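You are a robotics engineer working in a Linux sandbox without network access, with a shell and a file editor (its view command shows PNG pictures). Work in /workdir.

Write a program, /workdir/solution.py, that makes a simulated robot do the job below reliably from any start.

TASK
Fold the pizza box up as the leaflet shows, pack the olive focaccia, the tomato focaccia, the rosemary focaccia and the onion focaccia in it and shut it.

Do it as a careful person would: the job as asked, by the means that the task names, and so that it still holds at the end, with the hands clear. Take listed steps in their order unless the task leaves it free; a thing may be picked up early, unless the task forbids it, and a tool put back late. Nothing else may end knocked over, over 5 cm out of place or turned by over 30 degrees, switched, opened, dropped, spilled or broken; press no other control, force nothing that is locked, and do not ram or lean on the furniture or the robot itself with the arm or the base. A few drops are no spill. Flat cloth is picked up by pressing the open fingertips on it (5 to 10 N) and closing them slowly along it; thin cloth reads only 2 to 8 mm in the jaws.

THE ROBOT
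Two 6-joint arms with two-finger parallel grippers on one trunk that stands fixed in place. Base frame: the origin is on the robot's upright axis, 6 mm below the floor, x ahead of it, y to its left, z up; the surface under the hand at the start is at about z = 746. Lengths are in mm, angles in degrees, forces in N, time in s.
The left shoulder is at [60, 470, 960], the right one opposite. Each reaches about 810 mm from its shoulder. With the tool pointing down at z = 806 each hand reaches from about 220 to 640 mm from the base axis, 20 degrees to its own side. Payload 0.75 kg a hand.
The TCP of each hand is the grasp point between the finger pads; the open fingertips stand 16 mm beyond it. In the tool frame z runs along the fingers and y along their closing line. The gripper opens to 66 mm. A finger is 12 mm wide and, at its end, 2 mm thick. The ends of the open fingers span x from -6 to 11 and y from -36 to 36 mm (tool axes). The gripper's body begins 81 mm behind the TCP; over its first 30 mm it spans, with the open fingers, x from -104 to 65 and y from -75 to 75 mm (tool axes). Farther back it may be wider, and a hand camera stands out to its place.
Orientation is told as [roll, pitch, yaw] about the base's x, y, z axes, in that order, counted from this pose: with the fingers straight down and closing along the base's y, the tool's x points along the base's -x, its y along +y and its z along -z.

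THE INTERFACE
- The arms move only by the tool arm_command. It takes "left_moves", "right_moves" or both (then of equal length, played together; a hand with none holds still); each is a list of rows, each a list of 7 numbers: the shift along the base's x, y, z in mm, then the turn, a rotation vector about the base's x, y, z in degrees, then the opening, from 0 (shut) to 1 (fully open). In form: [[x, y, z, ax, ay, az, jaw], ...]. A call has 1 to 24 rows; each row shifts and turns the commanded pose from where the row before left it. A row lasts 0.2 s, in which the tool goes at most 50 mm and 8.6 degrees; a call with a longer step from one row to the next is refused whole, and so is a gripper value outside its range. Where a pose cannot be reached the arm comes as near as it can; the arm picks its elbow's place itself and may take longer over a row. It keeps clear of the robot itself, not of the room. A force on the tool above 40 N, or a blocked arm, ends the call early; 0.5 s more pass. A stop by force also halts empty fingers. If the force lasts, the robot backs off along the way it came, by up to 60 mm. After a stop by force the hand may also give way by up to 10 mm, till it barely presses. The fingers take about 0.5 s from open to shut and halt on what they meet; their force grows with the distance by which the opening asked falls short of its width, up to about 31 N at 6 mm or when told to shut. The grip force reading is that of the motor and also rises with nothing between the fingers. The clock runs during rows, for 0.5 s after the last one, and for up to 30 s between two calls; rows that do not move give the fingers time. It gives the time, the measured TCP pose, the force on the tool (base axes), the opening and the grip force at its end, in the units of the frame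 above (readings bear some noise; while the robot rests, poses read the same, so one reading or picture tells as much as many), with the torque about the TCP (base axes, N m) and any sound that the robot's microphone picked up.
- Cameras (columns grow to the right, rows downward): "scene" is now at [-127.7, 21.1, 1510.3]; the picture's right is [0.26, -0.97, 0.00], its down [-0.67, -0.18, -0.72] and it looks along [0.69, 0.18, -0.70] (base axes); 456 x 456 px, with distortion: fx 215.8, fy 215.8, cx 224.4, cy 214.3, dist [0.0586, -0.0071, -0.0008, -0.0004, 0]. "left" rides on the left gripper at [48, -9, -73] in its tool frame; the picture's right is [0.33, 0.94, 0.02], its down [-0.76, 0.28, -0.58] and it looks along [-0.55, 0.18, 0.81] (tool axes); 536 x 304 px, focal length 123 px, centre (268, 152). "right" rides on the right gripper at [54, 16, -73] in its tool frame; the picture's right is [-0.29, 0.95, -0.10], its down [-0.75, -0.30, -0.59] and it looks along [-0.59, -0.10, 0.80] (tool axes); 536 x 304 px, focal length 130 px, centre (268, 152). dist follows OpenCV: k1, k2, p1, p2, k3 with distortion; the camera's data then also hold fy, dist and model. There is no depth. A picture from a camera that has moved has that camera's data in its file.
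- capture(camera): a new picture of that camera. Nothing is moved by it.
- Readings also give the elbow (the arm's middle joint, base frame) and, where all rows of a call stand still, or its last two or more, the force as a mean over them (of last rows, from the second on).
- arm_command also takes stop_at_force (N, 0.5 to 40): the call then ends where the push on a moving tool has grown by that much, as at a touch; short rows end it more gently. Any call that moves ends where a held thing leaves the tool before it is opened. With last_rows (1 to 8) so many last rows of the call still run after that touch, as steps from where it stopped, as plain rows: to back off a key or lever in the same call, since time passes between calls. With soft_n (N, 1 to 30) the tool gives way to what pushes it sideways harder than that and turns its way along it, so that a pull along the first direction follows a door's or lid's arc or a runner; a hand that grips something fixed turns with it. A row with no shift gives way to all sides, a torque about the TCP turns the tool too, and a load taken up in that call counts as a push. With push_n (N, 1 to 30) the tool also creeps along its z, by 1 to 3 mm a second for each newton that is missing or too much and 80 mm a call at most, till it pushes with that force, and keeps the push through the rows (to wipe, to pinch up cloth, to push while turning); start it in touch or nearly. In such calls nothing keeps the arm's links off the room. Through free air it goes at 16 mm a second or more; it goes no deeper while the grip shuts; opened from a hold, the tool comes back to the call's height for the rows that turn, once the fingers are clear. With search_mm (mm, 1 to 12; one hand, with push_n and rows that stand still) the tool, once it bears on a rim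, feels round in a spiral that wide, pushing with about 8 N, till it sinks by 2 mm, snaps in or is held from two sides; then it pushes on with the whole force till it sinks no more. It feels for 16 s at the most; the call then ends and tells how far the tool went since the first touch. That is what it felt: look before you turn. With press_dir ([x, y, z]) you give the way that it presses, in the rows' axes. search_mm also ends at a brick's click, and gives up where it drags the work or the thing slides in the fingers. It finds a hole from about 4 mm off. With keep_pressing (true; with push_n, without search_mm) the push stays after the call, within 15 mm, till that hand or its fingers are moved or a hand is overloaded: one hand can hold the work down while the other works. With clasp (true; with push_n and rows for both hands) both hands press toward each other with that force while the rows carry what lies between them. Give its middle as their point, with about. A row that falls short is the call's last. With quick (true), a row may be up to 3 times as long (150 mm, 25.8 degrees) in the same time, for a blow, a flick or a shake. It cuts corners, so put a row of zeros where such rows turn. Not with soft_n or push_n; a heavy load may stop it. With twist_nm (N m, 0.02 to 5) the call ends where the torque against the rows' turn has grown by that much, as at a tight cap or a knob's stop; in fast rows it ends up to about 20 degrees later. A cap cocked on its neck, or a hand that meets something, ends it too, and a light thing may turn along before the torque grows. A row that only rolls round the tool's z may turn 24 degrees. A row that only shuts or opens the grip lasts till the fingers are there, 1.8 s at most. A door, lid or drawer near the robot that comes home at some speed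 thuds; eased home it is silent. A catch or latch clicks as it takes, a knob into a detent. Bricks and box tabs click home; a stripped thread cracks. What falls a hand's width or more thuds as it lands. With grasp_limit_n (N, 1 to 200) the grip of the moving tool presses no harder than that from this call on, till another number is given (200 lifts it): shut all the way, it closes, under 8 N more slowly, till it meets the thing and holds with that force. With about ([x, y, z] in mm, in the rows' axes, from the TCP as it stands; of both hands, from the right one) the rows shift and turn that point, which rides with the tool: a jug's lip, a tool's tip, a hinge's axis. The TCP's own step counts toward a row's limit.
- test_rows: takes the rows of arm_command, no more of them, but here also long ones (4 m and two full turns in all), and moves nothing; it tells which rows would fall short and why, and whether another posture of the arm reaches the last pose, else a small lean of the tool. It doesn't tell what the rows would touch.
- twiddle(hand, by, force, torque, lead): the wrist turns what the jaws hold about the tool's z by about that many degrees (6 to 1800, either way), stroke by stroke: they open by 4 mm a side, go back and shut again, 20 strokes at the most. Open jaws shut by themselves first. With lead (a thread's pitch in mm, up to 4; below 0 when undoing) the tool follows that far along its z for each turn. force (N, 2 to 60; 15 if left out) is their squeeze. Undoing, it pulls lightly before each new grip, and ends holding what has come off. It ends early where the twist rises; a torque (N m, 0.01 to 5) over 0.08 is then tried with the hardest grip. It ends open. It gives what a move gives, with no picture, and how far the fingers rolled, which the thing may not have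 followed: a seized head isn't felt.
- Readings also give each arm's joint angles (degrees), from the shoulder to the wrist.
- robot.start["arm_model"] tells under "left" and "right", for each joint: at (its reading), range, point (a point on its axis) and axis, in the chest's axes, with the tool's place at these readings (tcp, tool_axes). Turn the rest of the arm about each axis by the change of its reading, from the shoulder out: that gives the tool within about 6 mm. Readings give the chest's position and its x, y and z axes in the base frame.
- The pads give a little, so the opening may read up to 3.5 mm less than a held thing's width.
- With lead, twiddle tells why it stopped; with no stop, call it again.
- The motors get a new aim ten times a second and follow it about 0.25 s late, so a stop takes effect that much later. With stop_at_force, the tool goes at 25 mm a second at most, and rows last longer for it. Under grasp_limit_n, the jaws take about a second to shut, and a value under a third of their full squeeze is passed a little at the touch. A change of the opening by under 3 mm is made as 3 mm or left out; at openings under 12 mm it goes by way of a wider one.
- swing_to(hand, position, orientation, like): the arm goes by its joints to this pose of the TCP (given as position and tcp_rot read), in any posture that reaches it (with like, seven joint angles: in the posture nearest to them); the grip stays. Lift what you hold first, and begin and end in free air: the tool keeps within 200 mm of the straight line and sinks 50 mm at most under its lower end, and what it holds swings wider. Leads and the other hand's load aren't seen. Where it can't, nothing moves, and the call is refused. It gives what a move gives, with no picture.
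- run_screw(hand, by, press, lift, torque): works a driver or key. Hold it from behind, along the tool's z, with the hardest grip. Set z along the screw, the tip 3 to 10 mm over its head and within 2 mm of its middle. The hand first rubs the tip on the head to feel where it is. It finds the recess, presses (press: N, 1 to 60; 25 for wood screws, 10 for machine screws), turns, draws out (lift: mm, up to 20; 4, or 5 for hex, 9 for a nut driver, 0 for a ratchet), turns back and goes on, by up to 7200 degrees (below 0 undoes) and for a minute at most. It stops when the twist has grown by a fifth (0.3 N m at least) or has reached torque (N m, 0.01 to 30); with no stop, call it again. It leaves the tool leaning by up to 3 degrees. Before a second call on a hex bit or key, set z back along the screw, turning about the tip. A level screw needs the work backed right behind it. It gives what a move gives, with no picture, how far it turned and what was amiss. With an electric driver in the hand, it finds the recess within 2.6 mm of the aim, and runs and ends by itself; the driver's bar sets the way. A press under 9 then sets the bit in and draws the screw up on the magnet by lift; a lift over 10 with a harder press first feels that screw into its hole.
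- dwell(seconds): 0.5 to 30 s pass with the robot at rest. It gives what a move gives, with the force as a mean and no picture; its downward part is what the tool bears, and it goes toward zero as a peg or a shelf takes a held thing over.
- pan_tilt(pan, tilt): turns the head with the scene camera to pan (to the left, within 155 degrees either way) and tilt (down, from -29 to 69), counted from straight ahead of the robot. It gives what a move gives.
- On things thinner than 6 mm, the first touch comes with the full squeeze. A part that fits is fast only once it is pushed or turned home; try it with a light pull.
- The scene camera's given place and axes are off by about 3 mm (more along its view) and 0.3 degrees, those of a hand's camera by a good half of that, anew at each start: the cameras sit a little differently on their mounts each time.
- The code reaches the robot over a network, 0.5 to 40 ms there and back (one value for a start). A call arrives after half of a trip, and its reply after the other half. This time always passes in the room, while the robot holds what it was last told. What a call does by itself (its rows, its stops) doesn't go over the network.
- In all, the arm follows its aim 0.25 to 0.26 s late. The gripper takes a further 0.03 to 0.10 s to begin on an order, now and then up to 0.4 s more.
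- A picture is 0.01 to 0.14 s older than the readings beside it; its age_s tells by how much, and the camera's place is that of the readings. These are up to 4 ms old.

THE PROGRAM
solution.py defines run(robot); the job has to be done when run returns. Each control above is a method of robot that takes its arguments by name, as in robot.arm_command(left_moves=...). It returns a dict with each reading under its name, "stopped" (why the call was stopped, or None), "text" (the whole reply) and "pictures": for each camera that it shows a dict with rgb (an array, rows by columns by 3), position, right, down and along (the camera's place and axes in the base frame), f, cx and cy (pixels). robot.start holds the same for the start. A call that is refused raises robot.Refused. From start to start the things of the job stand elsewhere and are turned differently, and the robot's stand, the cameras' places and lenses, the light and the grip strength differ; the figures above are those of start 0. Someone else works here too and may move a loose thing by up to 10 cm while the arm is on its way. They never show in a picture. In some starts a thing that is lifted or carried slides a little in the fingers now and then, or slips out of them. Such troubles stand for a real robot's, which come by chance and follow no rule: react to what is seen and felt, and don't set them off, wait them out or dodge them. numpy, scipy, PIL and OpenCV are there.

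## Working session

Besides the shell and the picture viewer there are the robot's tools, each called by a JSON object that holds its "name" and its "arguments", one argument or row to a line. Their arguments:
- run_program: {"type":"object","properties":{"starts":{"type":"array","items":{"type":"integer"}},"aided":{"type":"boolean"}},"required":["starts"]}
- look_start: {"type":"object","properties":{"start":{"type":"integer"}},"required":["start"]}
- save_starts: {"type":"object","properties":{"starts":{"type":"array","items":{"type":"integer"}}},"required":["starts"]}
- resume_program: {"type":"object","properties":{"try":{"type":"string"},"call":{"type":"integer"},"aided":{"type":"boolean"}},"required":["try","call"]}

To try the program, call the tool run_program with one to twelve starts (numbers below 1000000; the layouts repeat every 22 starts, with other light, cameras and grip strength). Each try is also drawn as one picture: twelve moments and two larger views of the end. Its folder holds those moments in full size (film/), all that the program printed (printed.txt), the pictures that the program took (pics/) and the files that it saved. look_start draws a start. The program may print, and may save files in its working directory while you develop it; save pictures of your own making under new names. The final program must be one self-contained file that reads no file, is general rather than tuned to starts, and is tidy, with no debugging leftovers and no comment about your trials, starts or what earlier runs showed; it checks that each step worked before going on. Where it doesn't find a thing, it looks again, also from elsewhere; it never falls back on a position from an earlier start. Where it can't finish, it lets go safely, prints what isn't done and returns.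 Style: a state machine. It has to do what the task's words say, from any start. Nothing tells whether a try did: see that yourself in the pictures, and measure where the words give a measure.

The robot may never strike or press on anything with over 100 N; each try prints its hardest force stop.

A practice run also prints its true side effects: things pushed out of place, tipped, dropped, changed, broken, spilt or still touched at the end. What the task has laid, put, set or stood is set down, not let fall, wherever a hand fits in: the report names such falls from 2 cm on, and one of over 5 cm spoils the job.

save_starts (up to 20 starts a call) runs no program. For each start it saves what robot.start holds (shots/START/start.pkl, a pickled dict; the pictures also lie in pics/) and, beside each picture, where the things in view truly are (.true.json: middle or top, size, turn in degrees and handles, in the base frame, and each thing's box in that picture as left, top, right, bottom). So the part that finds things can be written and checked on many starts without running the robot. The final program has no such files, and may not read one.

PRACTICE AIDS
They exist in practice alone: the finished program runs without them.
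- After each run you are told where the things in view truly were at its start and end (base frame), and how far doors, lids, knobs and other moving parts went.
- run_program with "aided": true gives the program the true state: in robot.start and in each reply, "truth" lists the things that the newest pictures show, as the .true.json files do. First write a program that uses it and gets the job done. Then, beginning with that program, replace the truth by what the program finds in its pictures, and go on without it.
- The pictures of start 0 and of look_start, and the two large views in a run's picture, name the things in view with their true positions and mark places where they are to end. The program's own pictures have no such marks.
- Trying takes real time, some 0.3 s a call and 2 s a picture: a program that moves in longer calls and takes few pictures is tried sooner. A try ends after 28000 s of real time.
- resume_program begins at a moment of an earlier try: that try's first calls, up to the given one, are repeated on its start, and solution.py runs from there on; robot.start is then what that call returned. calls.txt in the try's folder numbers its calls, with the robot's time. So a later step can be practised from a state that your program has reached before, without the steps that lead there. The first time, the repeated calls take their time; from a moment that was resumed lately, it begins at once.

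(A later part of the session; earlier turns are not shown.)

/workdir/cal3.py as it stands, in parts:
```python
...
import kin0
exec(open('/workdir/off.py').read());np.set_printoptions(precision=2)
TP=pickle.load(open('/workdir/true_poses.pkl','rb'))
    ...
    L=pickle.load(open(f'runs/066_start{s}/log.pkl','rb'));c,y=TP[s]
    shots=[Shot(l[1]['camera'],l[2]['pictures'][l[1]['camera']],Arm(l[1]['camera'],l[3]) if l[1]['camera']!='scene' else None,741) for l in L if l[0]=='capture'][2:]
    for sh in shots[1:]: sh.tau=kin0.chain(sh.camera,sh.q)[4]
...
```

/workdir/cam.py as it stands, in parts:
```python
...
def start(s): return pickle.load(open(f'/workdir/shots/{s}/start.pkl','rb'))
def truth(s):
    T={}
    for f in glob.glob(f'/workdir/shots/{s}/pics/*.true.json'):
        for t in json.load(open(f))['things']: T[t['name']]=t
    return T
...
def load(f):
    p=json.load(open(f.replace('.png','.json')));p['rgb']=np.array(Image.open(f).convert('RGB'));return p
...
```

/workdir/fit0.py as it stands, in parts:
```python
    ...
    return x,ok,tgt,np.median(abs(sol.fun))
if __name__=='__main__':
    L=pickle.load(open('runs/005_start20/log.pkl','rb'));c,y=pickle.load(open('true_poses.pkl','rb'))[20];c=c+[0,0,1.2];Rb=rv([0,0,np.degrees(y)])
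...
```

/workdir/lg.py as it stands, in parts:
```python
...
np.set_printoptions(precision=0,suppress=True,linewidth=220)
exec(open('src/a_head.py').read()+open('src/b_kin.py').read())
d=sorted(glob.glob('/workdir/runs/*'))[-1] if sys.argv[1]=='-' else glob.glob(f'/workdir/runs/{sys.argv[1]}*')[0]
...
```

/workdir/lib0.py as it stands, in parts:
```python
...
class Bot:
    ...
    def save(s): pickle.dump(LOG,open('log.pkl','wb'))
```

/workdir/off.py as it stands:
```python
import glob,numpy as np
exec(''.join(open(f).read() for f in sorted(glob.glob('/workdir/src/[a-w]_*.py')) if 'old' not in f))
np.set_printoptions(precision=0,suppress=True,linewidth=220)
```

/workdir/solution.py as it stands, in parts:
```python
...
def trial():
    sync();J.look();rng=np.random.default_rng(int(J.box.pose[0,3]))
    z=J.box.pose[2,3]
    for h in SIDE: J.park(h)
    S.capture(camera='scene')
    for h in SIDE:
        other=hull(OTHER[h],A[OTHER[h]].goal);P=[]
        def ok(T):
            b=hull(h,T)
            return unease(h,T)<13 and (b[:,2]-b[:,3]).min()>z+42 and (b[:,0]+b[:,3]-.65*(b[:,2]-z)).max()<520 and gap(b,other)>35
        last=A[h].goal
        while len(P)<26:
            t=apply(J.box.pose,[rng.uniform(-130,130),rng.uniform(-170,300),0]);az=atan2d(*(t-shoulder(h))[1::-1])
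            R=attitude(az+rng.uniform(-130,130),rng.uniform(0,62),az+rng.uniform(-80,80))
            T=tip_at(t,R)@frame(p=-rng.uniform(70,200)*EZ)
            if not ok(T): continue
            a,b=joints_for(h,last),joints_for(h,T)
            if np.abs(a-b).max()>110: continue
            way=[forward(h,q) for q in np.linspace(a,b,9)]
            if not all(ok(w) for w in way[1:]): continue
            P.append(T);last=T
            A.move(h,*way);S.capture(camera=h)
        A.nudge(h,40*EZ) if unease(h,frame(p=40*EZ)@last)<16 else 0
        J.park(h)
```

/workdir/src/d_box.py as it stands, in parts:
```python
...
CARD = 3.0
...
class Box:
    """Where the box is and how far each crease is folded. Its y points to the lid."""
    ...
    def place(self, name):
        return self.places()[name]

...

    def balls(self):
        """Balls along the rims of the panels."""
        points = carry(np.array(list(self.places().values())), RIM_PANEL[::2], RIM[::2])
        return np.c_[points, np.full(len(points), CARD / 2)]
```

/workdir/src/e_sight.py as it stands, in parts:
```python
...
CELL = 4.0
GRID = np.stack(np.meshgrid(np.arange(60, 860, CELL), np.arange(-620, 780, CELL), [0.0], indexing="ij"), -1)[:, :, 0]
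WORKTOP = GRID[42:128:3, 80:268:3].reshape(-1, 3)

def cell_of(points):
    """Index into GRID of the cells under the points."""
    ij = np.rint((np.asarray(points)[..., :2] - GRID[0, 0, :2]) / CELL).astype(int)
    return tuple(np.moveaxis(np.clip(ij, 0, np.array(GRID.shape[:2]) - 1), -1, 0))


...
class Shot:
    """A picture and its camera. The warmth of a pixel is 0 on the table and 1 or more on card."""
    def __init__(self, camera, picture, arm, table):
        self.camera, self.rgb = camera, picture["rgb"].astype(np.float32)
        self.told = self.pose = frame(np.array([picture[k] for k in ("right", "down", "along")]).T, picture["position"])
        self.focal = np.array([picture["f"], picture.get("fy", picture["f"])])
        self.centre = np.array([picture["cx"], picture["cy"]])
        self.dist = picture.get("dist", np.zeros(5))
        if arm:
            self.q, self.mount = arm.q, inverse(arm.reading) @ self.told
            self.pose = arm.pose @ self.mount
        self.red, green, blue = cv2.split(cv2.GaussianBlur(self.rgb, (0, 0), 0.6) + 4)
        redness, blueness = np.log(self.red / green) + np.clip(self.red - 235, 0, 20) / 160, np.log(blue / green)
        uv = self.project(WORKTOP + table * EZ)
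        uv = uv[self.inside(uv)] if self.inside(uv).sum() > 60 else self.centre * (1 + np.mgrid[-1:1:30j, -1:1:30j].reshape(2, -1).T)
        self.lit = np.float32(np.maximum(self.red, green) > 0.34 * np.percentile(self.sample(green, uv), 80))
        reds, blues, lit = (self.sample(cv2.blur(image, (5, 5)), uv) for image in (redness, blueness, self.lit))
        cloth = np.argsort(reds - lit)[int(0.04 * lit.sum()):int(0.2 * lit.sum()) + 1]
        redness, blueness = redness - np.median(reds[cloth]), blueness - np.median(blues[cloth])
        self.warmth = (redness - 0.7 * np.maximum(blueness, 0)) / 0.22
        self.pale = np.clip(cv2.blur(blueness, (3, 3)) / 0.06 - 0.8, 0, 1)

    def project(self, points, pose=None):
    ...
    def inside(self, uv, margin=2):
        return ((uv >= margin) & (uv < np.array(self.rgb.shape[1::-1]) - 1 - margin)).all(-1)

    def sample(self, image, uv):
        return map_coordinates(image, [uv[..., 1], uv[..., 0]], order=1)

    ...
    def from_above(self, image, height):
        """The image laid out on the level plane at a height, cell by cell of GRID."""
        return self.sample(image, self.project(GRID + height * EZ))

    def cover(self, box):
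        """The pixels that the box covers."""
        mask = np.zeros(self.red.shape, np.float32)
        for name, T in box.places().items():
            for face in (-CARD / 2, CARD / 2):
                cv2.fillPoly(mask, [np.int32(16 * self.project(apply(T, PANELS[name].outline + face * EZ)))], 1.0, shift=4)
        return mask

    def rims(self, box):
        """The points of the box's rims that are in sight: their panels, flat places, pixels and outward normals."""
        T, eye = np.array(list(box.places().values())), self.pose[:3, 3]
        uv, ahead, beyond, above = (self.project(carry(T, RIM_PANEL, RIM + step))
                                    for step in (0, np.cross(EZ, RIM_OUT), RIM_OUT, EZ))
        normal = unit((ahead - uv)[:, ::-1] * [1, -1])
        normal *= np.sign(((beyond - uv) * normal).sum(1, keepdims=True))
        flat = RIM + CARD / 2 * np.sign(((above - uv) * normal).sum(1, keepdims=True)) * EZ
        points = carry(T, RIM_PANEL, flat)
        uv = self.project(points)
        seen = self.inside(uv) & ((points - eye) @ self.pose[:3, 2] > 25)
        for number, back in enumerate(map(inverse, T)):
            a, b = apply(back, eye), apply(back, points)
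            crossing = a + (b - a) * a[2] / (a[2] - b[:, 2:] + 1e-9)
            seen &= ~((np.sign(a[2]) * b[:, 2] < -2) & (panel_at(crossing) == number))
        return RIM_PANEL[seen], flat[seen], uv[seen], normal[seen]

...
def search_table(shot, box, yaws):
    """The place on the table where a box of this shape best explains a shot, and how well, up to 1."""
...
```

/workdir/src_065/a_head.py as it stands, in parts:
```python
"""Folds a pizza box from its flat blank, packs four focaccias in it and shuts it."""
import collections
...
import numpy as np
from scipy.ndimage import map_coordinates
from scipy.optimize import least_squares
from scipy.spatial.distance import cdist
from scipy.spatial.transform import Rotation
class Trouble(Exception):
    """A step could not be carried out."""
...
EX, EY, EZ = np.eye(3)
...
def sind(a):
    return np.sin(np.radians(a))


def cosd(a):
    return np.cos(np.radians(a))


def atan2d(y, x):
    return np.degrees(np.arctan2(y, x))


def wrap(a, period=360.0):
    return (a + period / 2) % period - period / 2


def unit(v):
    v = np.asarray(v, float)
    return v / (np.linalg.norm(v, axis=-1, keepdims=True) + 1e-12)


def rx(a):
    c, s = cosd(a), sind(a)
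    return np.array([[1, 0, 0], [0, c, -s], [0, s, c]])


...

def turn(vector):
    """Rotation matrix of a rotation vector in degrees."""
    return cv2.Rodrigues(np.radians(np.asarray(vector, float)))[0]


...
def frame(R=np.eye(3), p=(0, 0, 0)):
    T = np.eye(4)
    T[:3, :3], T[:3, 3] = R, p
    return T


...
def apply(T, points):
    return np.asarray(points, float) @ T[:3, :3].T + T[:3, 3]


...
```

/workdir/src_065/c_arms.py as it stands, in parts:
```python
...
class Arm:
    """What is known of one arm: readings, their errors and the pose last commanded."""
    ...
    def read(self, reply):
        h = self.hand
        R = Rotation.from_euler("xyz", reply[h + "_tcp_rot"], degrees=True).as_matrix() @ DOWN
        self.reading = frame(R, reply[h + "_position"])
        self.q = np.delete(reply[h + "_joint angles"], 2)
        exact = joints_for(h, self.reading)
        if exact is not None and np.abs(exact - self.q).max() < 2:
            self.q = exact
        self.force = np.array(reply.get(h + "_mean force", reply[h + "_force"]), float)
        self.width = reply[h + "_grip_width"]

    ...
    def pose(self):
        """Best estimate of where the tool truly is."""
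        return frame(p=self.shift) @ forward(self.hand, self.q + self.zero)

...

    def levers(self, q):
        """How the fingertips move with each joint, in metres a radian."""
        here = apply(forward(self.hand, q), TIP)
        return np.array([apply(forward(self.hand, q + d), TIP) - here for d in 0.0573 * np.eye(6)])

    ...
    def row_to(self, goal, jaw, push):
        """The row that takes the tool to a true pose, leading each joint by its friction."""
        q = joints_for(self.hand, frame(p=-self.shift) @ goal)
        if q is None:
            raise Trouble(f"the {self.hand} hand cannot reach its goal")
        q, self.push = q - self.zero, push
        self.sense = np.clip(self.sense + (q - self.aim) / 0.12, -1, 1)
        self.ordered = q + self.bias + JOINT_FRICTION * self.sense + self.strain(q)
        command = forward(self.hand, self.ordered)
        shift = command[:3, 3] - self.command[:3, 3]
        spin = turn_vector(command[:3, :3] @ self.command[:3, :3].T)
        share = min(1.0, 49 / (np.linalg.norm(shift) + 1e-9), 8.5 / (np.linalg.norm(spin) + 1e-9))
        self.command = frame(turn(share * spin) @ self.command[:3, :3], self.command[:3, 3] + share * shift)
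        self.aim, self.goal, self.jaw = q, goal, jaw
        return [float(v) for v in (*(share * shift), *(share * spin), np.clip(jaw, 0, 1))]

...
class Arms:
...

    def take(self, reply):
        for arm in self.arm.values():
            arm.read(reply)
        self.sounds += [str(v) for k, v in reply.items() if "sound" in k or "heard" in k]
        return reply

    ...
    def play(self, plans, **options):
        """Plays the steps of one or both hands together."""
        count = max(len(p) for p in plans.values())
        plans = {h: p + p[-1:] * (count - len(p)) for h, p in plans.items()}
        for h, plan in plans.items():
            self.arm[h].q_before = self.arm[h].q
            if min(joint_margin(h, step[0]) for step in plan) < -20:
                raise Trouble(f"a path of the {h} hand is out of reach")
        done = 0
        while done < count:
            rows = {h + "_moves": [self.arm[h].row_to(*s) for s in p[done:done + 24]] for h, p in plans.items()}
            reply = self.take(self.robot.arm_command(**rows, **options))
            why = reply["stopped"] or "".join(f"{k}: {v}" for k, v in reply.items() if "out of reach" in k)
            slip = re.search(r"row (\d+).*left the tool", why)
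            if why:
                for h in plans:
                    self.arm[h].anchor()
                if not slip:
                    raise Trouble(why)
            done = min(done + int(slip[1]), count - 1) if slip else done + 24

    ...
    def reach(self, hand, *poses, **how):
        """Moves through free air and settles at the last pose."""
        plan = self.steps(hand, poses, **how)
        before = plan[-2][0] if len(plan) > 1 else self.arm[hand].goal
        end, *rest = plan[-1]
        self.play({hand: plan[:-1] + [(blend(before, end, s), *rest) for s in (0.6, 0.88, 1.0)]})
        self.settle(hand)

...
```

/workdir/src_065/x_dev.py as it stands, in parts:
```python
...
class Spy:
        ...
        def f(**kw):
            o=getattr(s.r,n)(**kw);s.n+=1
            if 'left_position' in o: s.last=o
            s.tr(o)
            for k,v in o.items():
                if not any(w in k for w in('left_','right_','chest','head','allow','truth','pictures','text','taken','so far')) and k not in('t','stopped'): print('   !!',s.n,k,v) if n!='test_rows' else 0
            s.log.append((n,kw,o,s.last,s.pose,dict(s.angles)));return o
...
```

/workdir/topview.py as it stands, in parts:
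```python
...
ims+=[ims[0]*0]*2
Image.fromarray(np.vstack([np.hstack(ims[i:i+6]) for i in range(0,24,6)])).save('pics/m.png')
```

```bash
cd /workdir && mkdir -p old && mv src/old_* old/ && cp -r src src_066 && python3 - <<'E'
import re
p='src/a_head.py';s=open(p).read()
a=s.index('def rx(a):');b=s.index('def turn(vector)')
s=s[:a]+'''def axis_turn(axis, angle):
    R = np.zeros(np.shape(angle) + (3, 3))
    i, j = (axis + 1) % 3, (axis + 2) % 3
    R[..., axis, axis] = 1
    R[..., i, i] = R[..., j, j] = cosd(angle)
    R[..., j, i] = sind(angle)
    R[..., i, j] = -R[..., j, i]
    return R


rx, ry, rz = (functools.partial(axis_turn, axis) for axis in range(3))


'''+s[b:]
s=s.replace('''    T = np.eye(4)
    T[:3, :3], T[:3, 3] = R, p
''','''    T = np.zeros(np.broadcast_shapes(np.shape(R)[:-2], np.shape(p)[:-1]) + (4, 4))
    T[..., :3, :3], T[..., :3, 3], T[..., 3, 3] = R, p, 1
''')
s=s.replace('''    return np.asarray(points, float) @ T[:3, :3].T + T[:3, 3]
''','''    """Takes a point or an array of points along with a motion, or a list of points with each of many motions."""
    shift = T[..., :3, 3] if np.ndim(points) == 1 else T[..., None, :3, 3]
    return np.asarray(points, float) @ np.swapaxes(T[..., :3, :3], -1, -2) + shift
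''')
s=s.replace('''def unit(v):''','''def excess(a):
    return np.maximum(a, 0)


def unit(v):''')
s=s.replace('from scipy.ndimage import map_coordinates\nfrom scipy.optimize import least_squares\n','from scipy.ndimage import distance_transform_edt, map_coordinates\n')
open(p,'w').write(s)
E
cat > src/b_kin.py <<'E'


# ---------------------------------------------------------------- arm kinematics (for one pose or an array of them)

SIDE = {"left": 1, "right": -1}
OTHER = {"left": "right", "right": "left"}
DOWN = np.diag([-1.0, 1.0, -1.0])
FLANGE = np.array([[0, 0, 1.0], [0, 1, 0], [-1, 0, 0]])
UPPER_ARM, FOREARM, HAND = np.array([59.55, 0, 300.0]), 300.0, 199.8
JOINT_RANGE = np.array([[-175, 175], [-104, 70], [2, 178], [-175, 175], [0, 126], [-175, 175]])
BODY_FRONT, BODY_TOP = 178.0, 852.0
OPENING = 66.0
TIP = np.array([0.5, 0, 17.0])
FINGERS = np.array([(a * (5.5 + 0.37 * d), b * (2 + 0.36 * d), -d) for d in range(0, 61, 2) for a in (1, -1) for b in (1, -1)])


def shoulder(hand):
    return np.array([60.0, 470.0 * SIDE[hand], 959.9])


def wrist(hand, T):
    """The wrist as seen from the shoulder."""
    return T[..., :3, 3] - HAND * T[..., :3, 2] - shoulder(hand)


def forward(hand, q):
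    """TCP pose at the six joint angles q."""
    s, q = -SIDE[hand], np.moveaxis(q, -1, 0)
    upper = rz(s * q[0]) @ ry(q[1])
    fore = upper @ ry(q[2] - 90)
    tool = fore @ rx(s * q[3]) @ ry(q[4]) @ rx(s * q[5])
    return frame(tool @ FLANGE, shoulder(hand) + upper @ UPPER_ARM + FOREARM * fore[..., 0] + HAND * tool[..., 0])


def joints_for(hand, T):
    """Elbow-up joint angles for a TCP pose."""
    s, w = -SIDE[hand], wrist(hand, T)
    a, b, d = np.linalg.norm(UPPER_ARM), FOREARM, np.linalg.norm(w, axis=-1)
    crank, azimuth = atan2d(UPPER_ARM[0], UPPER_ARM[2]), atan2d(w[..., 1], w[..., 0])
    lift = acosd(w[..., 2] / d) - crank - acosd((a * a + d * d - b * b) / (2 * a * d))
    bend = 180 + crank - acosd((a * a + b * b - d * d) / (2 * a * b))
    M = ry(90 - lift - bend) @ rz(-azimuth) @ T[..., :3, :3] @ FLANGE.T
    return np.stack([s * azimuth, lift, bend, s * atan2d(M[..., 1, 0], -M[..., 2, 0]),
                     acosd(M[..., 0, 0]), s * atan2d(M[..., 0, 1], M[..., 0, 2])], -1)


def joint_margin(hand, T):
    """Degrees left to the nearest joint end, or millimetres to full stretch; negative out of reach."""
    q = joints_for(hand, T)
    return np.minimum(np.minimum(q - JOINT_RANGE[:, 0], JOINT_RANGE[:, 1] - q).min(-1),
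                      602 - np.linalg.norm(wrist(hand, T), axis=-1))


def attitude(yaw, lean=0.0, toward=0.0):
    """Tool turned by yaw about the upright, its tips then swung by lean toward an azimuth."""
    return rz(toward) @ ry(-lean) @ rz(yaw - toward) @ DOWN


def tip_at(place, R, point=TIP):
    """TCP pose that puts a tool point at a place."""
    return frame(R, np.asarray(place, float) - R @ point)


def pad(side, jaw=1.0):
    """Tool point at the end of one finger's pad."""
    return TIP + [0, side * jaw * OPENING / 2, 0]


def raised(T, height):
    return frame(p=height * EZ) @ T


def drawn_back(T, distance):
    return T @ frame(p=-distance * EZ)


def hull(hand, T, jaw=1.0):
    """Balls (x, y, z, radius) that cover the hand and the forearm."""
    w = jaw * OPENING / 2
    finger = [(0, 2, 12, 6), (0, 4, 0, 10), (9, 7, -18, 11), (-9, 7, -18, 11), (15, 11, -40, 14), (-15, 11, -40, 14), (0, 11, -60, 18)]
    balls = np.array([(x, s * (w + y), z, r) for s in (1, -1) for x, y, z, r in finger]
                     + [(0, y, -86, 22) for y in (-56, -28, 0, 28, 56)]
                     + [(48, 10, -84, 21), (48, -10, -84, 21), (-96, 0, -117, 34), (-55, 0, -117, 26)]
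                     + [(0, 0, z, 40) for z in (-125, -160, -200)], float)
    centres, q = apply(T, balls[:, :3]), joints_for(hand, T)
    elbow = shoulder(hand) + rz(-SIDE[hand] * q[..., 0]) @ ry(q[..., 1]) @ UPPER_ARM
    centres = np.concatenate([centres, np.linspace(elbow, centres[..., -1, :], 6, False, axis=-2)], -2)
    return np.insert(centres, 3, np.r_[balls[:, 3], [36] * 6], -1)


def gap(a, b):
    """Least distance from a set of balls, or from each of many sets, to the balls b."""
    flat = a.reshape(-1, 4)
    return ((cdist(flat[:, :3], b[:, :3]) - b[:, 3]).min(1, initial=1e3) - flat[:, 3]).reshape(a.shape[:-1]).min(-1)


def unease(hand, T, jaw=1.0):
    """How awkward a pose is for an arm: 0 when it is comfortable and clear of the robot's body."""
    x, _, z, r = np.moveaxis(hull(hand, T, jaw), -1, 0)
    body = np.maximum(x - r - BODY_FRONT, z - r - BODY_TOP).min(-1)
    stretch = np.linalg.norm(wrist(hand, T), axis=-1)
    return excess(stretch - 530) / 4 + 1.5 * excess(12 - joint_margin(hand, T)) + 2 * excess(18 - body)
E
python3 - <<'E'
p='/workdir/src/a_head.py';s=open(p).read()
s=s.replace('''def atan2d(''','''def acosd(c):
    return np.degrees(np.arccos(np.clip(c, -1, 1)))


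def atan2d(''')
open(p,'w').write(s)
p='/workdir/src/c_arms.py';s=open(p).read()
s=s.replace("if exact is not None and np.abs","if np.abs")
s=s.replace('''        q = joints_for(self.hand, frame(p=-self.shift) @ goal)
        if q is None:
            raise Trouble(f"the {self.hand} hand cannot reach its goal")
        q, self.push = q - self.zero, push
''','''        q, self.push = joints_for(self.hand, frame(p=-self.shift) @ goal) - self.zero, push
''')
s=s.replace("if min(joint_margin(h, step[0]) for step in plan) < -20:","if joint_margin(h, np.array([step[0] for step in plan])).min() < -15:")
open(p,'w').write(s)
import glob,numpy as np,time
O={};exec(''.join(open(f).read() for f in sorted(glob.glob('/workdir/src_066/[a-g]_*.py'))),O)
N={};exec(''.join(open(f).read() for f in sorted(glob.glob('/workdir/src/[a-e]_*.py'))),N)
q=np.random.default_rng(0).uniform([-50,-20,30,-90,10,-100],[90,50,140,90,120,100],(50,6))
for h in('left','right'):
    T=N['forward'](h,q);print(abs(T-[O['forward'](h,a) for a in q]).max(),abs(N['joints_for'](h,T)-[O['joints_for'](h,t) for t in T]).max(),abs(N['unease'](h,T)-[O['unease'](h,t) for t in T]).max(),N['hull'](h,T).shape,N['hull'](h,T.reshape(5,10,4,4))[1,2,:,3],N['gap'](N['hull'](h,T[0]),N['hull'](h,T[5])),O['gap'](O['hull'](h,T[0]),O['hull'](h,T[5])))
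E
```

```text
0.0 1.1368683772161603e-13 7.253782965807545 (50, 32, 4) [ 6. 10. 11. 11. 14. 14. 18.  6. 10. 11. 11. 14. 14. 18. 22. 22. 22. 22.
 22. 21. 21. 34. 26. 40. 40. 40. 36. 36. 36. 36. 36. 36.] -26.607938423375742 -26.607938423376346
0.0 1.1368683772161603e-13 7.253782965807545 (50, 32, 4) [ 6. 10. 11. 11. 14. 14. 18.  6. 10. 11. 11. 14. 14. 18. 22. 22. 22. 22.
 22. 21. 21. 34. 26. 40. 40. 40. 36. 36. 36. 36. 36. 36.] -26.607938423375742 -26.607938423376346
```

```bash
cd /workdir && sed -i 's/\[a-w\]_/[a-w]_/' off.py && cat > tv.py <<'E'
from cam import *
exec(open('/workdir/off.py').read())
ims=[];D=[]
for s in range(22):
    st=start(s);T=truth(s);F=[t for n,t in T.items() if n.endswith('focaccia') and 'goal' not in n];z=F[0]['foot_top_z'][1]-4
    c=np.mean([f['centre'] for f in F],0);row=[]
    D.append(max(np.hypot(f['centre'][0]-60,f['centre'][1]+470) for f in F))
    G=np.stack(np.meshgrid(c[0]-np.arange(-150,150,1.6),c[1]-np.arange(-150,150,1.6),[z],indexing='ij'),-1)[:,:,0]
    for cam in('scene','right'):
        sh=Shot(cam,st['pictures'][cam],None,z-30)
        im=np.dstack([sh.sample(sh.rgb[...,k],sh.project(G)) for k in range(3)]).astype('uint8').copy()
        cv2.putText(im,str(s),(4,16),0,.55,(255,255,0),2);row.append(im)
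    ims.append(np.hstack(row))
ims+=[ims[0]*0]*2;print(np.array(D))
Image.fromarray(np.vstack([np.hstack(ims[i:i+4]) for i in range(0,24,4)])).save('pics/m.png')
E
python3 tv.py
```

```text
[559. 626. 621. 630. 397. 544. 578. 525. 489. 636. 656. 414. 508. 609. 484. 454. 409. 445. 461. 469. 440. 518.]
```

View /workdir/pics/m.png

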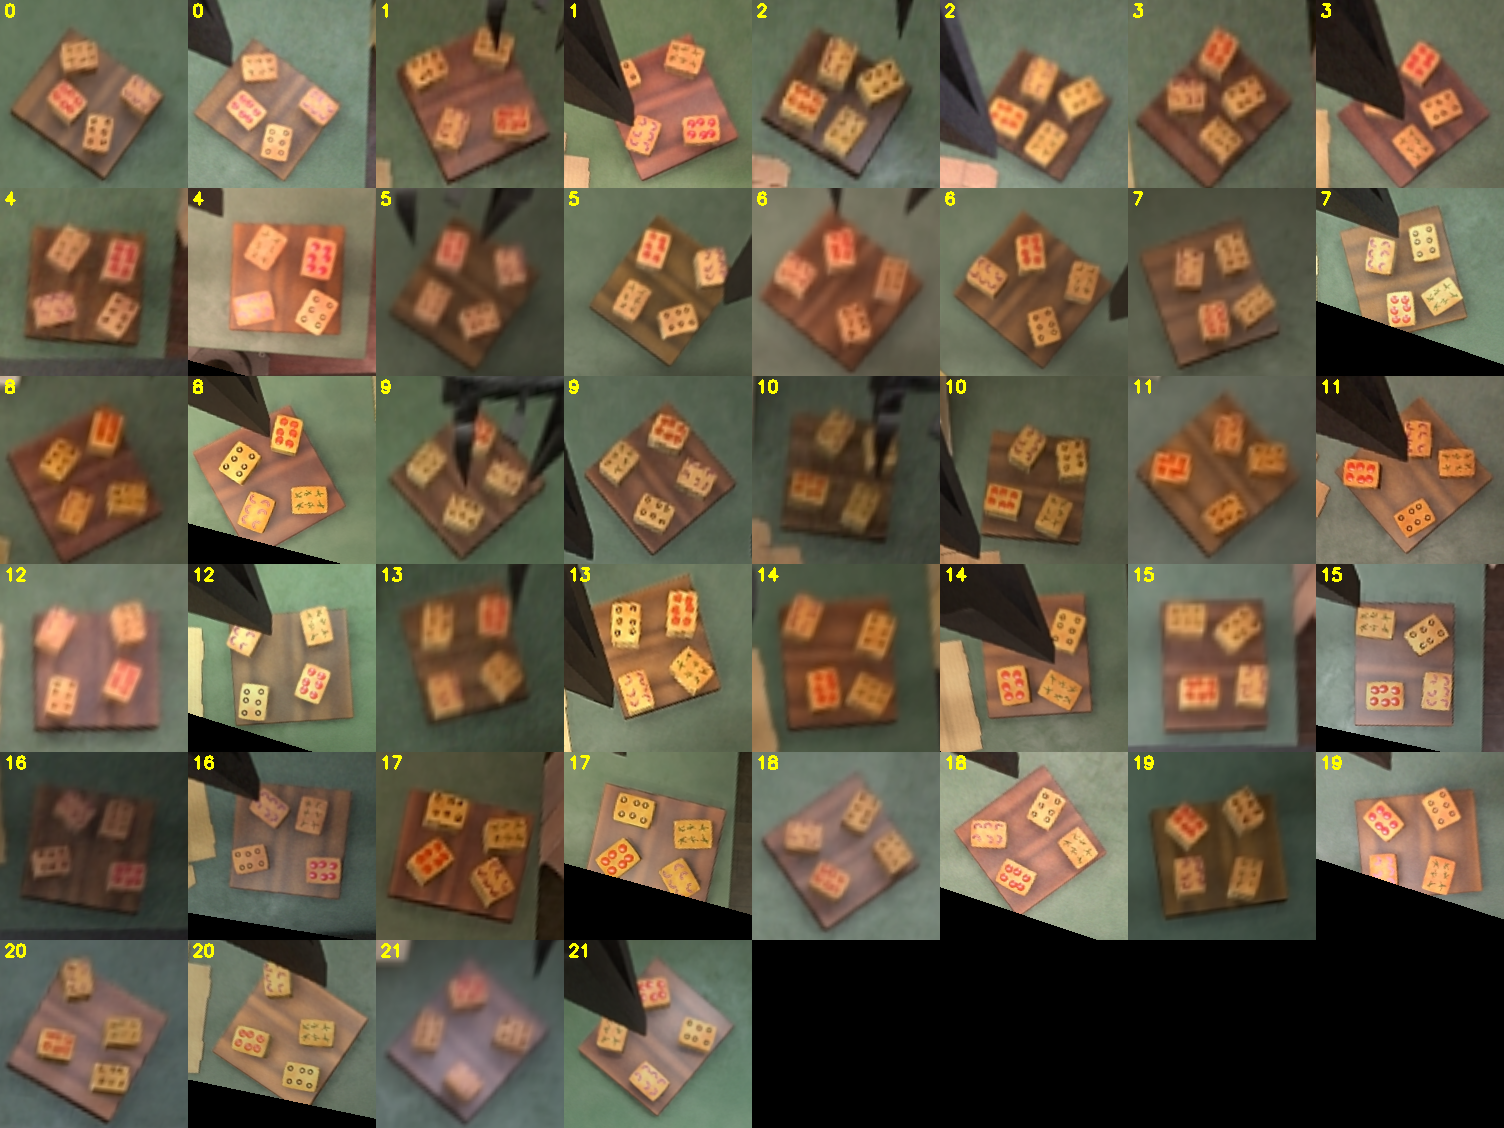

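```bash
cd /workdir && cat > src/f_room.py <<'E'


# ---------------------------------------------------------------- the focaccias and the room

PIECE = np.array([57.0, 43.5, 21.0])
BOARD = 12.0


def patch(size, step):
    """Points that cover a level rectangle about the origin."""
    x, y = (np.linspace(-s / 2, s / 2, int(s / step) + 1) for s in size)
    return np.stack(np.meshgrid(x, y, [0.0], indexing="ij"), -1)[:, :, 0]


def find_pieces(shot, centre, span):
    """Poses of the golden oblongs that a shot shows in a level square about a centre, the plainest first."""
    points = patch((span, span), 1.5) + centre
    uv = shot.project(points)
    red, _, blue = cv2.split(np.sqrt(shot.rgb))
    golden = shot.sample(red - blue, uv) / shot.exposure
    blind = np.float32(~shot.inside(uv))
    yaws, scores = np.arange(-90, 90, 4), []
    for yaw in yaws:
        stencil = (patch((90, 90), 1.5) @ rz(yaw))[..., :2]
        beyond = np.abs(stencil) - PIECE[:2] / 2
        core = np.float32(beyond.max(-1) < -2)
        sides = []
        for axis, sign in itertools.product((0, 1), (1, -1)):
            side = (sign * stencil[..., axis] > 0) & (beyond[..., 1 - axis] < -3)
            inner, outer = (side * excess(3.5 - np.abs(beyond[..., axis] - d)) for d in (-3.5, 4.5))
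            sides.append(cv2.filter2D(golden, -1, 0.7 * inner / inner.sum() + 0.3 * core / core.sum() - outer / outer.sum()))
        scores.append(excess(sides).prod(0) ** 0.125 * excess(np.min(sides, 0)) ** 0.5 * (cv2.filter2D(blind, -1, core) < 1))
    best, which, found = np.max(scores, 0), np.argmax(scores, 0), []
    while best.max() > 0.02:
        peak = np.unravel_index(best.argmax(), best.shape)
        found.append((best[peak], frame(rz(yaws[which[peak]]), points[peak])))
        best[np.linalg.norm(points - points[peak], axis=-1) < 38] = 0
    return found
E
python3 - <<'E'
p='/workdir/src/e_sight.py';s=open(p).read()
s=s.replace('''        self.lit = np.float32(np.maximum(self.red, green) > 0.34 * np.percentile(self.sample(green, uv), 80))
''','''        self.lit = np.float32(np.maximum(self.red, green) > 0.34 * np.percentile(self.sample(green, uv), 80))
''').replace('''        redness, blueness = redness - np''','''        self.exposure = np.sqrt(np.median(self.sample(green, uv[cloth])))
        redness, blueness = redness - np''')
open(p,'w').write(s)
E
cat > tv.py <<'E'
from cam import *
import time
exec(open('/workdir/off.py').read())
for s in range(22):
    st=start(s);T=truth(s);F=[t for n,t in T.items() if n.endswith('focaccia') and 'goal' not in n]
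    c=np.mean([f['centre'] for f in F],0);t=f'{s}'
    for cam in('scene','right'):
        sh=Shot(cam,st['pictures'][cam],None,c[2]-22);t0=time.time()
        t+=' |'
        for sc,P in find_pieces(sh,c+[0,0,4],300)[:6]:
            f=min(F,key=lambda f:np.linalg.norm(P[:3,3]-f['centre']));d=np.linalg.norm((P[:3,3]-f['centre'])[:2])
            t+=f" {sc*100:.0f}:{d:.0f}/{abs(wrap(atan2d(P[1,0],P[0,0])-f['yaw'],180)):.0f}"
    print(t)
print(time.time()-t0)
E
python3 tv.py
```

```text
0 | 13:6/6 12:5/11 11:8/11 10:7/14 3:69/74 | 14:25/1 13:21/3 11:24/10 9:20/2 5:130/89 4:101/85
1 | 13:5/3 10:9/87 8:14/76 6:14/35 5:140/21 4:34/24 | 15:9/1 12:13/4 11:7/1 6:16/81 3:53/5 2:52/43
2 | 14:4/5 12:6/0 9:4/10 8:2/4 | 14:27/3 12:28/0 10:23/10 9:30/20 3:94/23
3 | 15:6/2 9:8/0 8:7/28 7:13/14 6:172/84 5:148/20 | 19:27/2 15:12/8 13:20/4 8:113/50 7:175/84 6:147/50
4 | 8:7/1 6:112/25 5:7/89 5:5/89 4:101/29 4:132/55 | 7:39/51 6:24/7 6:28/79 5:25/38 5:24/25 3:23/83
5 | 9:7/6 6:10/2 5:1/90 4:8/20 | 13:17/2 11:19/2 10:22/0 9:16/2 3:45/52 3:59/46
6 | 10:16/1 6:11/1 6:16/3 5:10/4 | 13:5/1 13:8/1 12:4/5 11:6/4
7 | 12:5/12 11:9/2 9:14/50 6:13/38 3:25/54 | 11:7/6 8:13/12 5:15/2 4:50/72 4:8/26 3:65/66
8 | 20:6/0 14:8/2 12:4/87 9:8/26 7:33/60 6:143/18 | 26:17/1 21:22/4 18:20/2 12:19/2 4:40/78 3:59/90
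9 | 10:11/80 7:4/6 7:11/3 5:9/14 3:37/68 | 19:13/0 12:8/2 11:5/5 7:6/2 3:31/50 3:34/81
10 | 13:15/3 6:8/20 6:7/80 5:117/65 4:110/57 4:11/80 | 20:18/5 13:20/0 12:12/4 10:20/4 9:115/57 4:147/45
11 | 19:14/3 13:11/3 11:2/79 8:1/32 5:33/39 5:25/89 | 31:7/1 29:9/1 24:5/3 15:8/8 12:78/63 5:33/89
12 | 10:4/1 9:4/29 8:0/0 7:5/23 4:94/69 2:111/28 | 17:5/5 13:3/3 12:15/83 9:6/0 6:97/3 4:96/24
13 | 12:21/0 10:14/3 9:15/33 7:16/9 3:19/56 | 18:17/4 12:17/1 12:35/85 7:141/53 7:33/5 6:6/57
14 | 15:3/0 12:6/4 9:6/4 9:3/0 7:108/24 7:122/52 | 19:6/0 16:7/0 13:8/4 6:49/80 3:30/72 3:32/4
15 | 13:12/2 9:3/5 8:8/24 8:7/44 3:117/44 3:99/44 | 19:10/2 15:10/4 14:5/4 13:8/5 4:34/50 4:159/11
16 | 9:14/4 7:92/44 6:5/1 6:9/8 5:14/9 4:111/44 | 23:15/4 21:20/4 15:17/3 11:15/1 6:124/7 4:87/60
17 | 29:4/2 19:12/2 15:12/1 11:6/0 9:36/90 8:38/26 | 23:6/14 22:2/1 19:3/2 14:5/24 3:41/46 2:91/1
18 | 13:1/2 11:0/2 11:1/6 8:1/4 | 13:7/2 11:8/2 7:10/2 6:9/4 5:33/14 2:136/4
19 | 17:15/4 12:2/55 8:3/2 6:8/59 3:23/40 | 23:1/2 15:6/1 12:7/4 12:18/67 4:46/88 4:112/72
20 | 16:3/4 14:2/2 12:6/6 11:3/0 | 13:6/4 13:12/6 12:4/6 11:8/0 6:94/68 5:97/32
21 | 10:3/1 10:4/9 9:5/3 8:3/87 | 18:9/3 16:7/81 15:16/81 12:6/1 3:35/41 2:44/43
0.4837620258331299
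```

```bash
cd /workdir && cat >> src/f_room.py <<'E'


def blobs(mask, least):
    """The convex hulls of the connected parts of a mask over GRID that cover at least so many square centimetres."""
    count, labels, stats, _ = cv2.connectedComponentsWithStats(cv2.morphologyEx(np.uint8(mask), cv2.MORPH_OPEN, np.ones((3, 3))))
    areas = stats[:, cv2.CC_STAT_AREA] * CELL ** 2 / 100
    return [convex(labels == n) for n in np.argsort(-areas) if n and areas[n] >= least]


def convex(mask):
    return cv2.fillConvexPoly(np.uint8(mask), cv2.convexHull(cv2.findNonZero(np.uint8(mask))), 1) > 0


class Room:
    """The table, the board and the leaflet, as the scene camera shows them beside the box."""

    def __init__(self, shot, box, robot):
        self.level = box.pose[2, 3] - CARD / 2
        card, hidden, warmth, pale, lit, blue = (shot.from_above(image, self.level) for image in (
            shot.cover(box), shot.discs(robot), shot.warmth, shot.pale, shot.lit, shot.rgb[..., 2]))
        open_view = (hidden < 0.5) & (cv2.dilate(card, np.ones((5, 5))) < 0.5) & shot.inside(shot.project(GRID + self.level * EZ))
        cloth = np.uint8(open_view & (warmth < 0.5) & (pale < 0.5) & (lit > 0.5))
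        self.table = blobs(cv2.morphologyEx(cloth, cv2.MORPH_OPEN, np.ones((7, 7))) + cv2.dilate(card, np.ones((9, 9))) > 0.5, 0)[0]
        self.inland = CELL * (distance_transform_edt(self.table) - distance_transform_edt(~self.table))
        bright = blue > 1.1 * np.median(blue[card > 0.5])
        beyond = GRID[..., 0] > box.pose[0, 3] + 100
        self.leaflet = np.any([0 * bright, *blobs(open_view & bright & beyond & (self.inland > 0), 60)], 0)
        boards = blobs(open_view & (warmth > 0.7) & ~bright & ~self.leaflet & (self.inland > 8), 150)
        if not boards:
            raise Trouble("the serving board was not found")
        self.board = boards[0]
        self.ramp = np.zeros(bright.shape)
        inward = unit((shot.pose[:3, 3] - GRID) * [1, 1, 0])
        for depth in np.arange(0, 170, CELL):
            self.ramp[self.leaflet[cell_of(GRID + depth * inward)]] = 12 + 1.55 * depth
        self.furnish(None)

    def board_centre(self):
        return GRID[self.board].mean(0) + (self.level + BOARD + PIECE[2] / 2) * EZ

    def furnish(self, pieces):
        """Works out the distance to all things, with the focaccias at these poses or else anywhere on the board."""
        height = np.maximum(self.ramp, self.board * (BOARD + (PIECE[2] if pieces is None else 0)))
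        for pose in pieces or ():
            height[cell_of(apply(pose, patch(PIECE[:2], 2)))] = BOARD + PIECE[2]
        coarse = cv2.dilate(height, np.ones((2, 2)))[::2, ::2]
        self.distance = distance_transform_edt(coarse[..., None] <= np.arange(-4, 360, 2 * CELL).clip(0) - 1e-3 * (coarse[..., None] > 0), 2 * CELL)

    def gap(self, balls):
        """Least distance from a set of balls, or from each of many sets, to the things on the table."""
        index = (balls[..., :3] - GRID[0, 0] - self.level * EZ) / (2 * CELL)
        return (map_coordinates(self.distance, np.moveaxis(index, -1, 0), order=1, mode="nearest") - balls[..., 3]).min(-1)
E
python3 - <<'E'
p='/workdir/src/e_sight.py';s=open(p).read()
s=s.replace('''    def rims(self, box):''','''    def discs(self, balls):
        """The pixels that the balls cover."""
        mask = np.zeros(self.red.shape, np.float32)
        for *centre, radius in balls[(balls[:, :3] - self.pose[:3, 3]) @ self.pose[:3, 2] > balls[:, 3] + 3]:
            cv2.fillConvexPoly(mask, cv2.convexHull(np.int32(self.project(centre + radius * SPHERE))), 1.0)
        return mask

    def rims(self, box):''').replace('''WORKTOP =''','''SPHERE = unit(list(itertools.product((-1, 0, 1), repeat=3)))
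WORKTOP =''')
open(p,'w').write(s)
p='/workdir/src/c_arms.py';s=open(p).read()
s=s.replace('''    def levers(self, q):''','''    def balls(self):
        """Balls that cover the whole arm."""
        balls = hull(self.hand, self.pose, self.width / OPENING)
        return np.vstack([balls, np.linspace(balls[-6] + [0, 0, 0, 14], [*shoulder(self.hand), 50], 7)])

    def levers(self, q):''').replace('''    def take(self, reply):''','''    def balls(self):
        return np.vstack([arm.balls() for arm in self.arm.values()])

    def take(self, reply):''')
open(p,'w').write(s)
E
cat > tv.py <<'E'
from cam import *
import time
exec(open('/workdir/off.py').read())
def draw(sh,R,robot,tag):
    im=np.dstack([sh.from_above(sh.rgb[...,c],R.level) for c in range(3)]).astype('uint8').copy()
    for m,c in((R.table,(0,255,0)),(R.leaflet,(255,0,0)),(R.board,(0,0,255)),(sh.from_above(sh.discs(robot),R.level)>.5,(0,255,255))):
        cv2.drawContours(im,cv2.findContours(np.uint8(m),1,1)[0],-1,c,1)
    im=im[::-1,::-1].copy();cv2.putText(im,str(tag),(4,16),0,.55,(255,255,0),2);return im
if __name__=='__main__':
  ims=[]
  for s in list(range(22))+[-20,-5,-16]:
    if s>=0: st=rd=start(s)
    else: l=[l for l in pickle.load(open(f'runs/066_start{-s}/log.pkl','rb')) if l[0]=='capture'][2];st,rd=l[2],l[3]
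    sh=Shot('scene',st['pictures']['scene'],None,741)
    b,sc=search_table(sh,Box(frame(p=[380,120,742.5])),range(-90,91,4))
    robot=np.vstack([Arm(h,rd).balls() for h in SIDE]);t=time.time()
    try: R=Room(sh,b,robot)
    except Trouble as e: print(s,e);continue
    ims.append(draw(sh,R,robot,s))
  print(time.time()-t);ims+=[ims[0]*0]*(-len(ims)%4)
  Image.fromarray(np.vstack([np.hstack(ims[i:i+4]) for i in range(0,len(ims),4)])).save('pics/m.png')
E
python3 tv.py
```

```text
0.2626368999481201
```

View /workdir/pics/m.png

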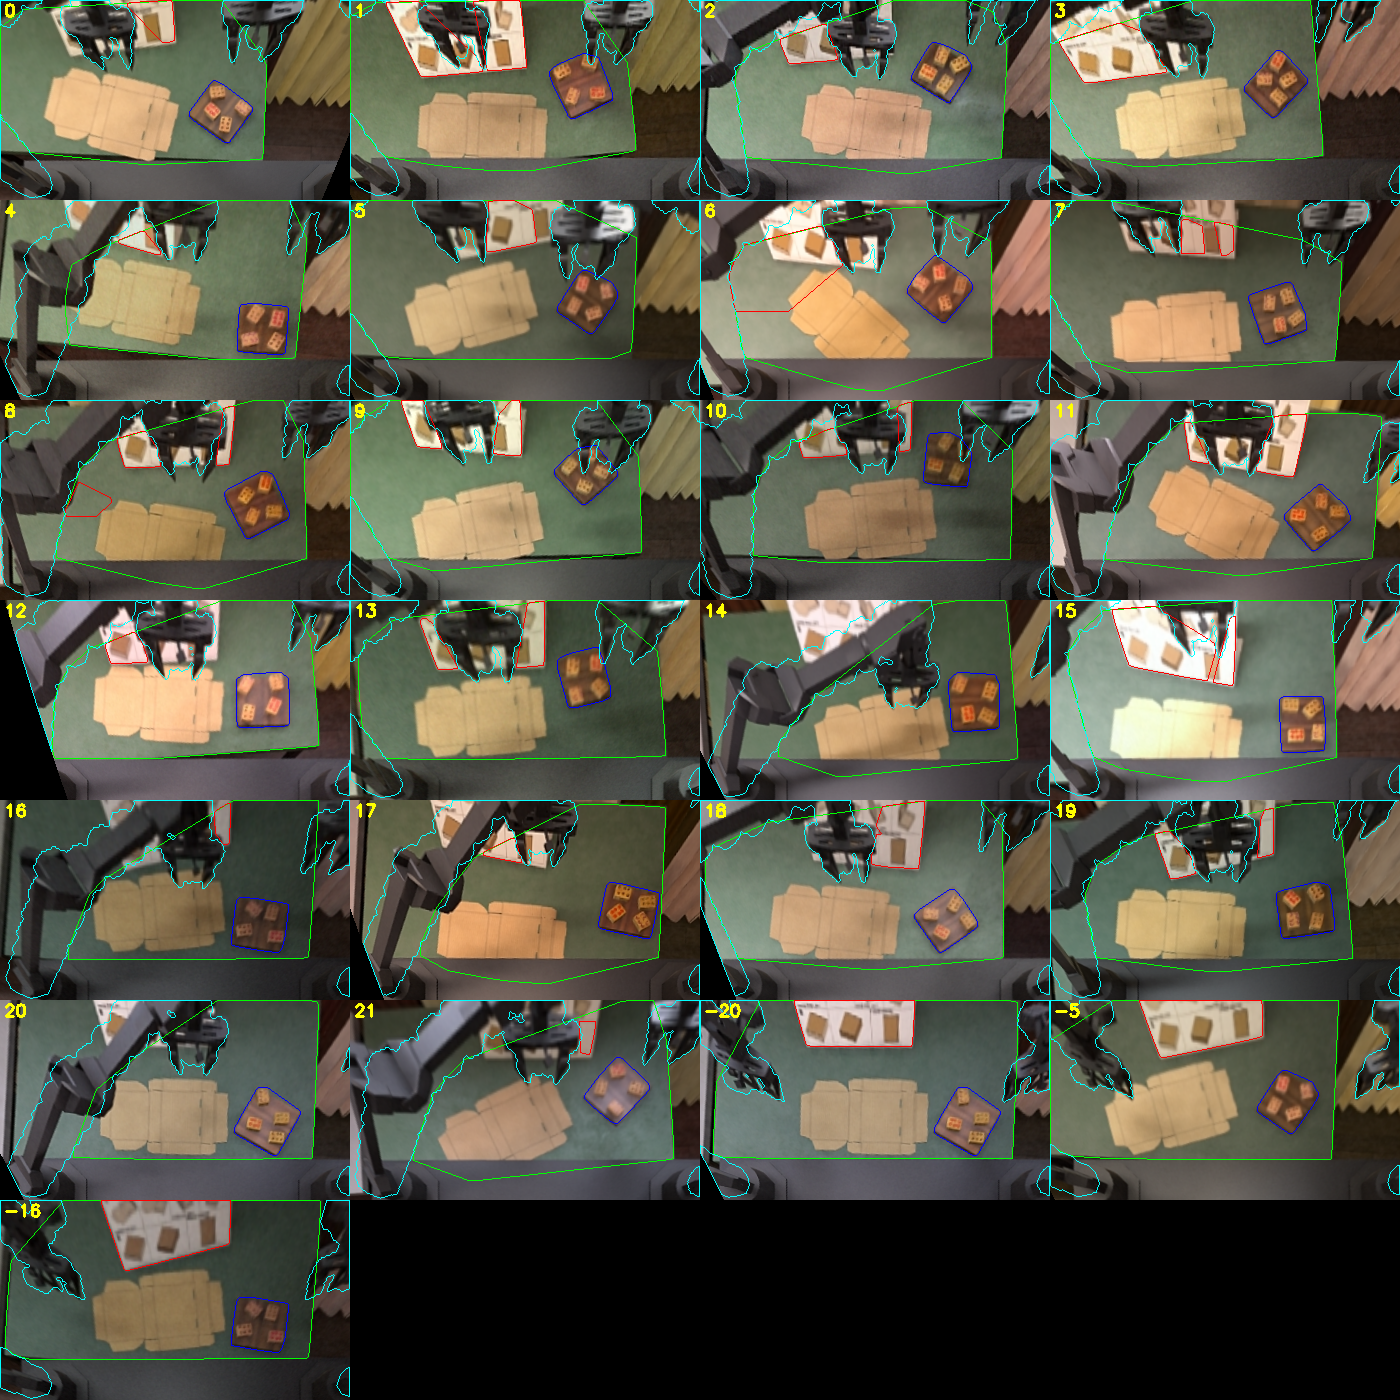

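```bash
cd /workdir && cat > t.py <<'E'
from cam import *
exec(open('/workdir/off.py').read());np.set_printoptions(precision=2)
TP=pickle.load(open('/workdir/true_poses.pkl','rb'))
for s in range(22):
    st=start(s);c,y=TP[s];b=Box(frame(rz(np.degrees(y)),c));sh=Shot('scene',st['pictures']['scene'],None,c[2])
    robot=np.vstack([Arm(h,st).balls() for h in SIDE]);R=Room(sh,b,robot)
    im=np.dstack([sh.from_above(sh.rgb[...,k],R.level) for k in range(3)]);card=sh.from_above(sh.cover(b),R.level)
    op=(sh.from_above(sh.discs(robot),R.level)<.5)&(cv2.dilate(card,np.ones((7,7)))<.5)
    C=np.median(im[card>.5],0);Lf=im[op&(GRID[...,0]>560)&(GRID[...,1]>40)&(GRID[...,1]<500)];Lf=Lf[Lf[:,2]>.85*np.percentile(Lf[:,2],99)]
    Tb=im[op&(R.inland>15)&(GRID[...,0]<505)&~(cv2.dilate(np.uint8(R.board),np.ones((7,7)))>0)]
    print(s,C.round(),np.percentile(Lf,25,axis=0)/C,np.percentile(Tb,99,axis=0)/C)
E
python3 t.py
```

```text
0 [232. 188. 138.] [0.94 1.06 1.24] [0.54 0.75 0.83]
1 [196. 157. 116.] [1.25 1.42 1.72] [0.69 0.95 1.02]
2 [212. 165. 133.] [0.98 1.17 1.38] [0.72 1.02 1.09]
3 [230. 196. 138.] [1.05 1.15 1.47] [0.7  0.87 1.05]
4 [198. 176. 122.] [1.1  1.26 1.67] [0.73 0.9  1.03]
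5 [196. 164. 118.] [1.04 1.14 1.38] [0.6  0.75 0.86]
6 [231. 171. 105.] [1.1  1.38 2.05] [0.78 1.04 1.47]
7 [227. 173. 123.] [0.87 0.96 1.16] [0.55 0.73 0.87]
8 [170. 137.  85.] [1.3  1.48 2.09] [0.77 1.01 1.33]
9 [208. 176. 131.] [1.14 1.32 1.53] [0.67 0.93 0.99]
10 [152. 120.  87.] [1.2  1.42 1.74] [0.74 1.01 1.21]
11 [216. 159. 107.] [1.14 1.39 1.89] [0.68 0.95 1.28]
12 [254. 204. 154.] [0.96 1.02 1.33] [0.58 0.77 0.9 ]
13 [197. 168. 116.] [1.   1.13 1.39] [0.54 0.74 0.87]
14 [179. 141.  98.] [1.37 1.6  2.27] [0.63 0.9  1.08]
15 [244. 237. 182.] [1.02 1.04 1.29] [0.69 0.79 0.95]
16 [136. 113.  78.] [1.15 1.31 1.84] [0.6  0.85 1.13]
17 [200. 141.  90.] [1.16 1.41 1.93] [0.61 0.87 1.03]
18 [193. 156. 120.] [0.95 1.07 1.32] [0.76 1.04 1.22]
19 [199. 171. 115.] [0.97 1.12 1.52] [0.51 0.73 0.96]
20 [173. 149. 119.] [1.22 1.34 1.64] [0.67 0.89 1.08]
21 [173. 141. 115.] [0.83 0.91 0.97] [0.63 0.89 1.04]
```

```bash
cd /workdir && python3 - <<'E'
p='/workdir/src/f_room.py';s=open(p).read()
s=s.replace("card, hidden, warmth, pale, lit, blue = ","card, hidden, warmth, pale, lit, green = ").replace("shot.lit, shot.rgb[..., 2]))","shot.lit, shot.rgb[..., 1]))")
a=s.index("        bright = blue");b=s.index("        boards = ")
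s=s[:a]+'''        bright = green * cv2.GaussianBlur(1.0 * cloth, (0, 0), 22) > 1.2 * cv2.GaussianBlur(green * cloth, (0, 0), 22)
        tall = blobs(open_view & bright & (GRID[..., 0] > box.pose[0, 3] + 60), 60)
        self.leaflet = np.any([0 * bright] + [blob for blob in tall if (self.inland[blob] > 10).sum() > 100], 0)
'''+s[b:]
s=s.replace("(warmth > 0.7) & ~bright & ~self.leaflet","(warmth > 0.7) & ~self.leaflet")
open(p,'w').write(s)
E
sed -i 's/for s in list(range(22))+\[-20,-5,-16\]:/for s in [2,6,7,8,10,12,13,15,18,21,-20,-16]:/' tv.py; python3 tv.py
```

```text
21 the serving board was not found
0.23085856437683105
```

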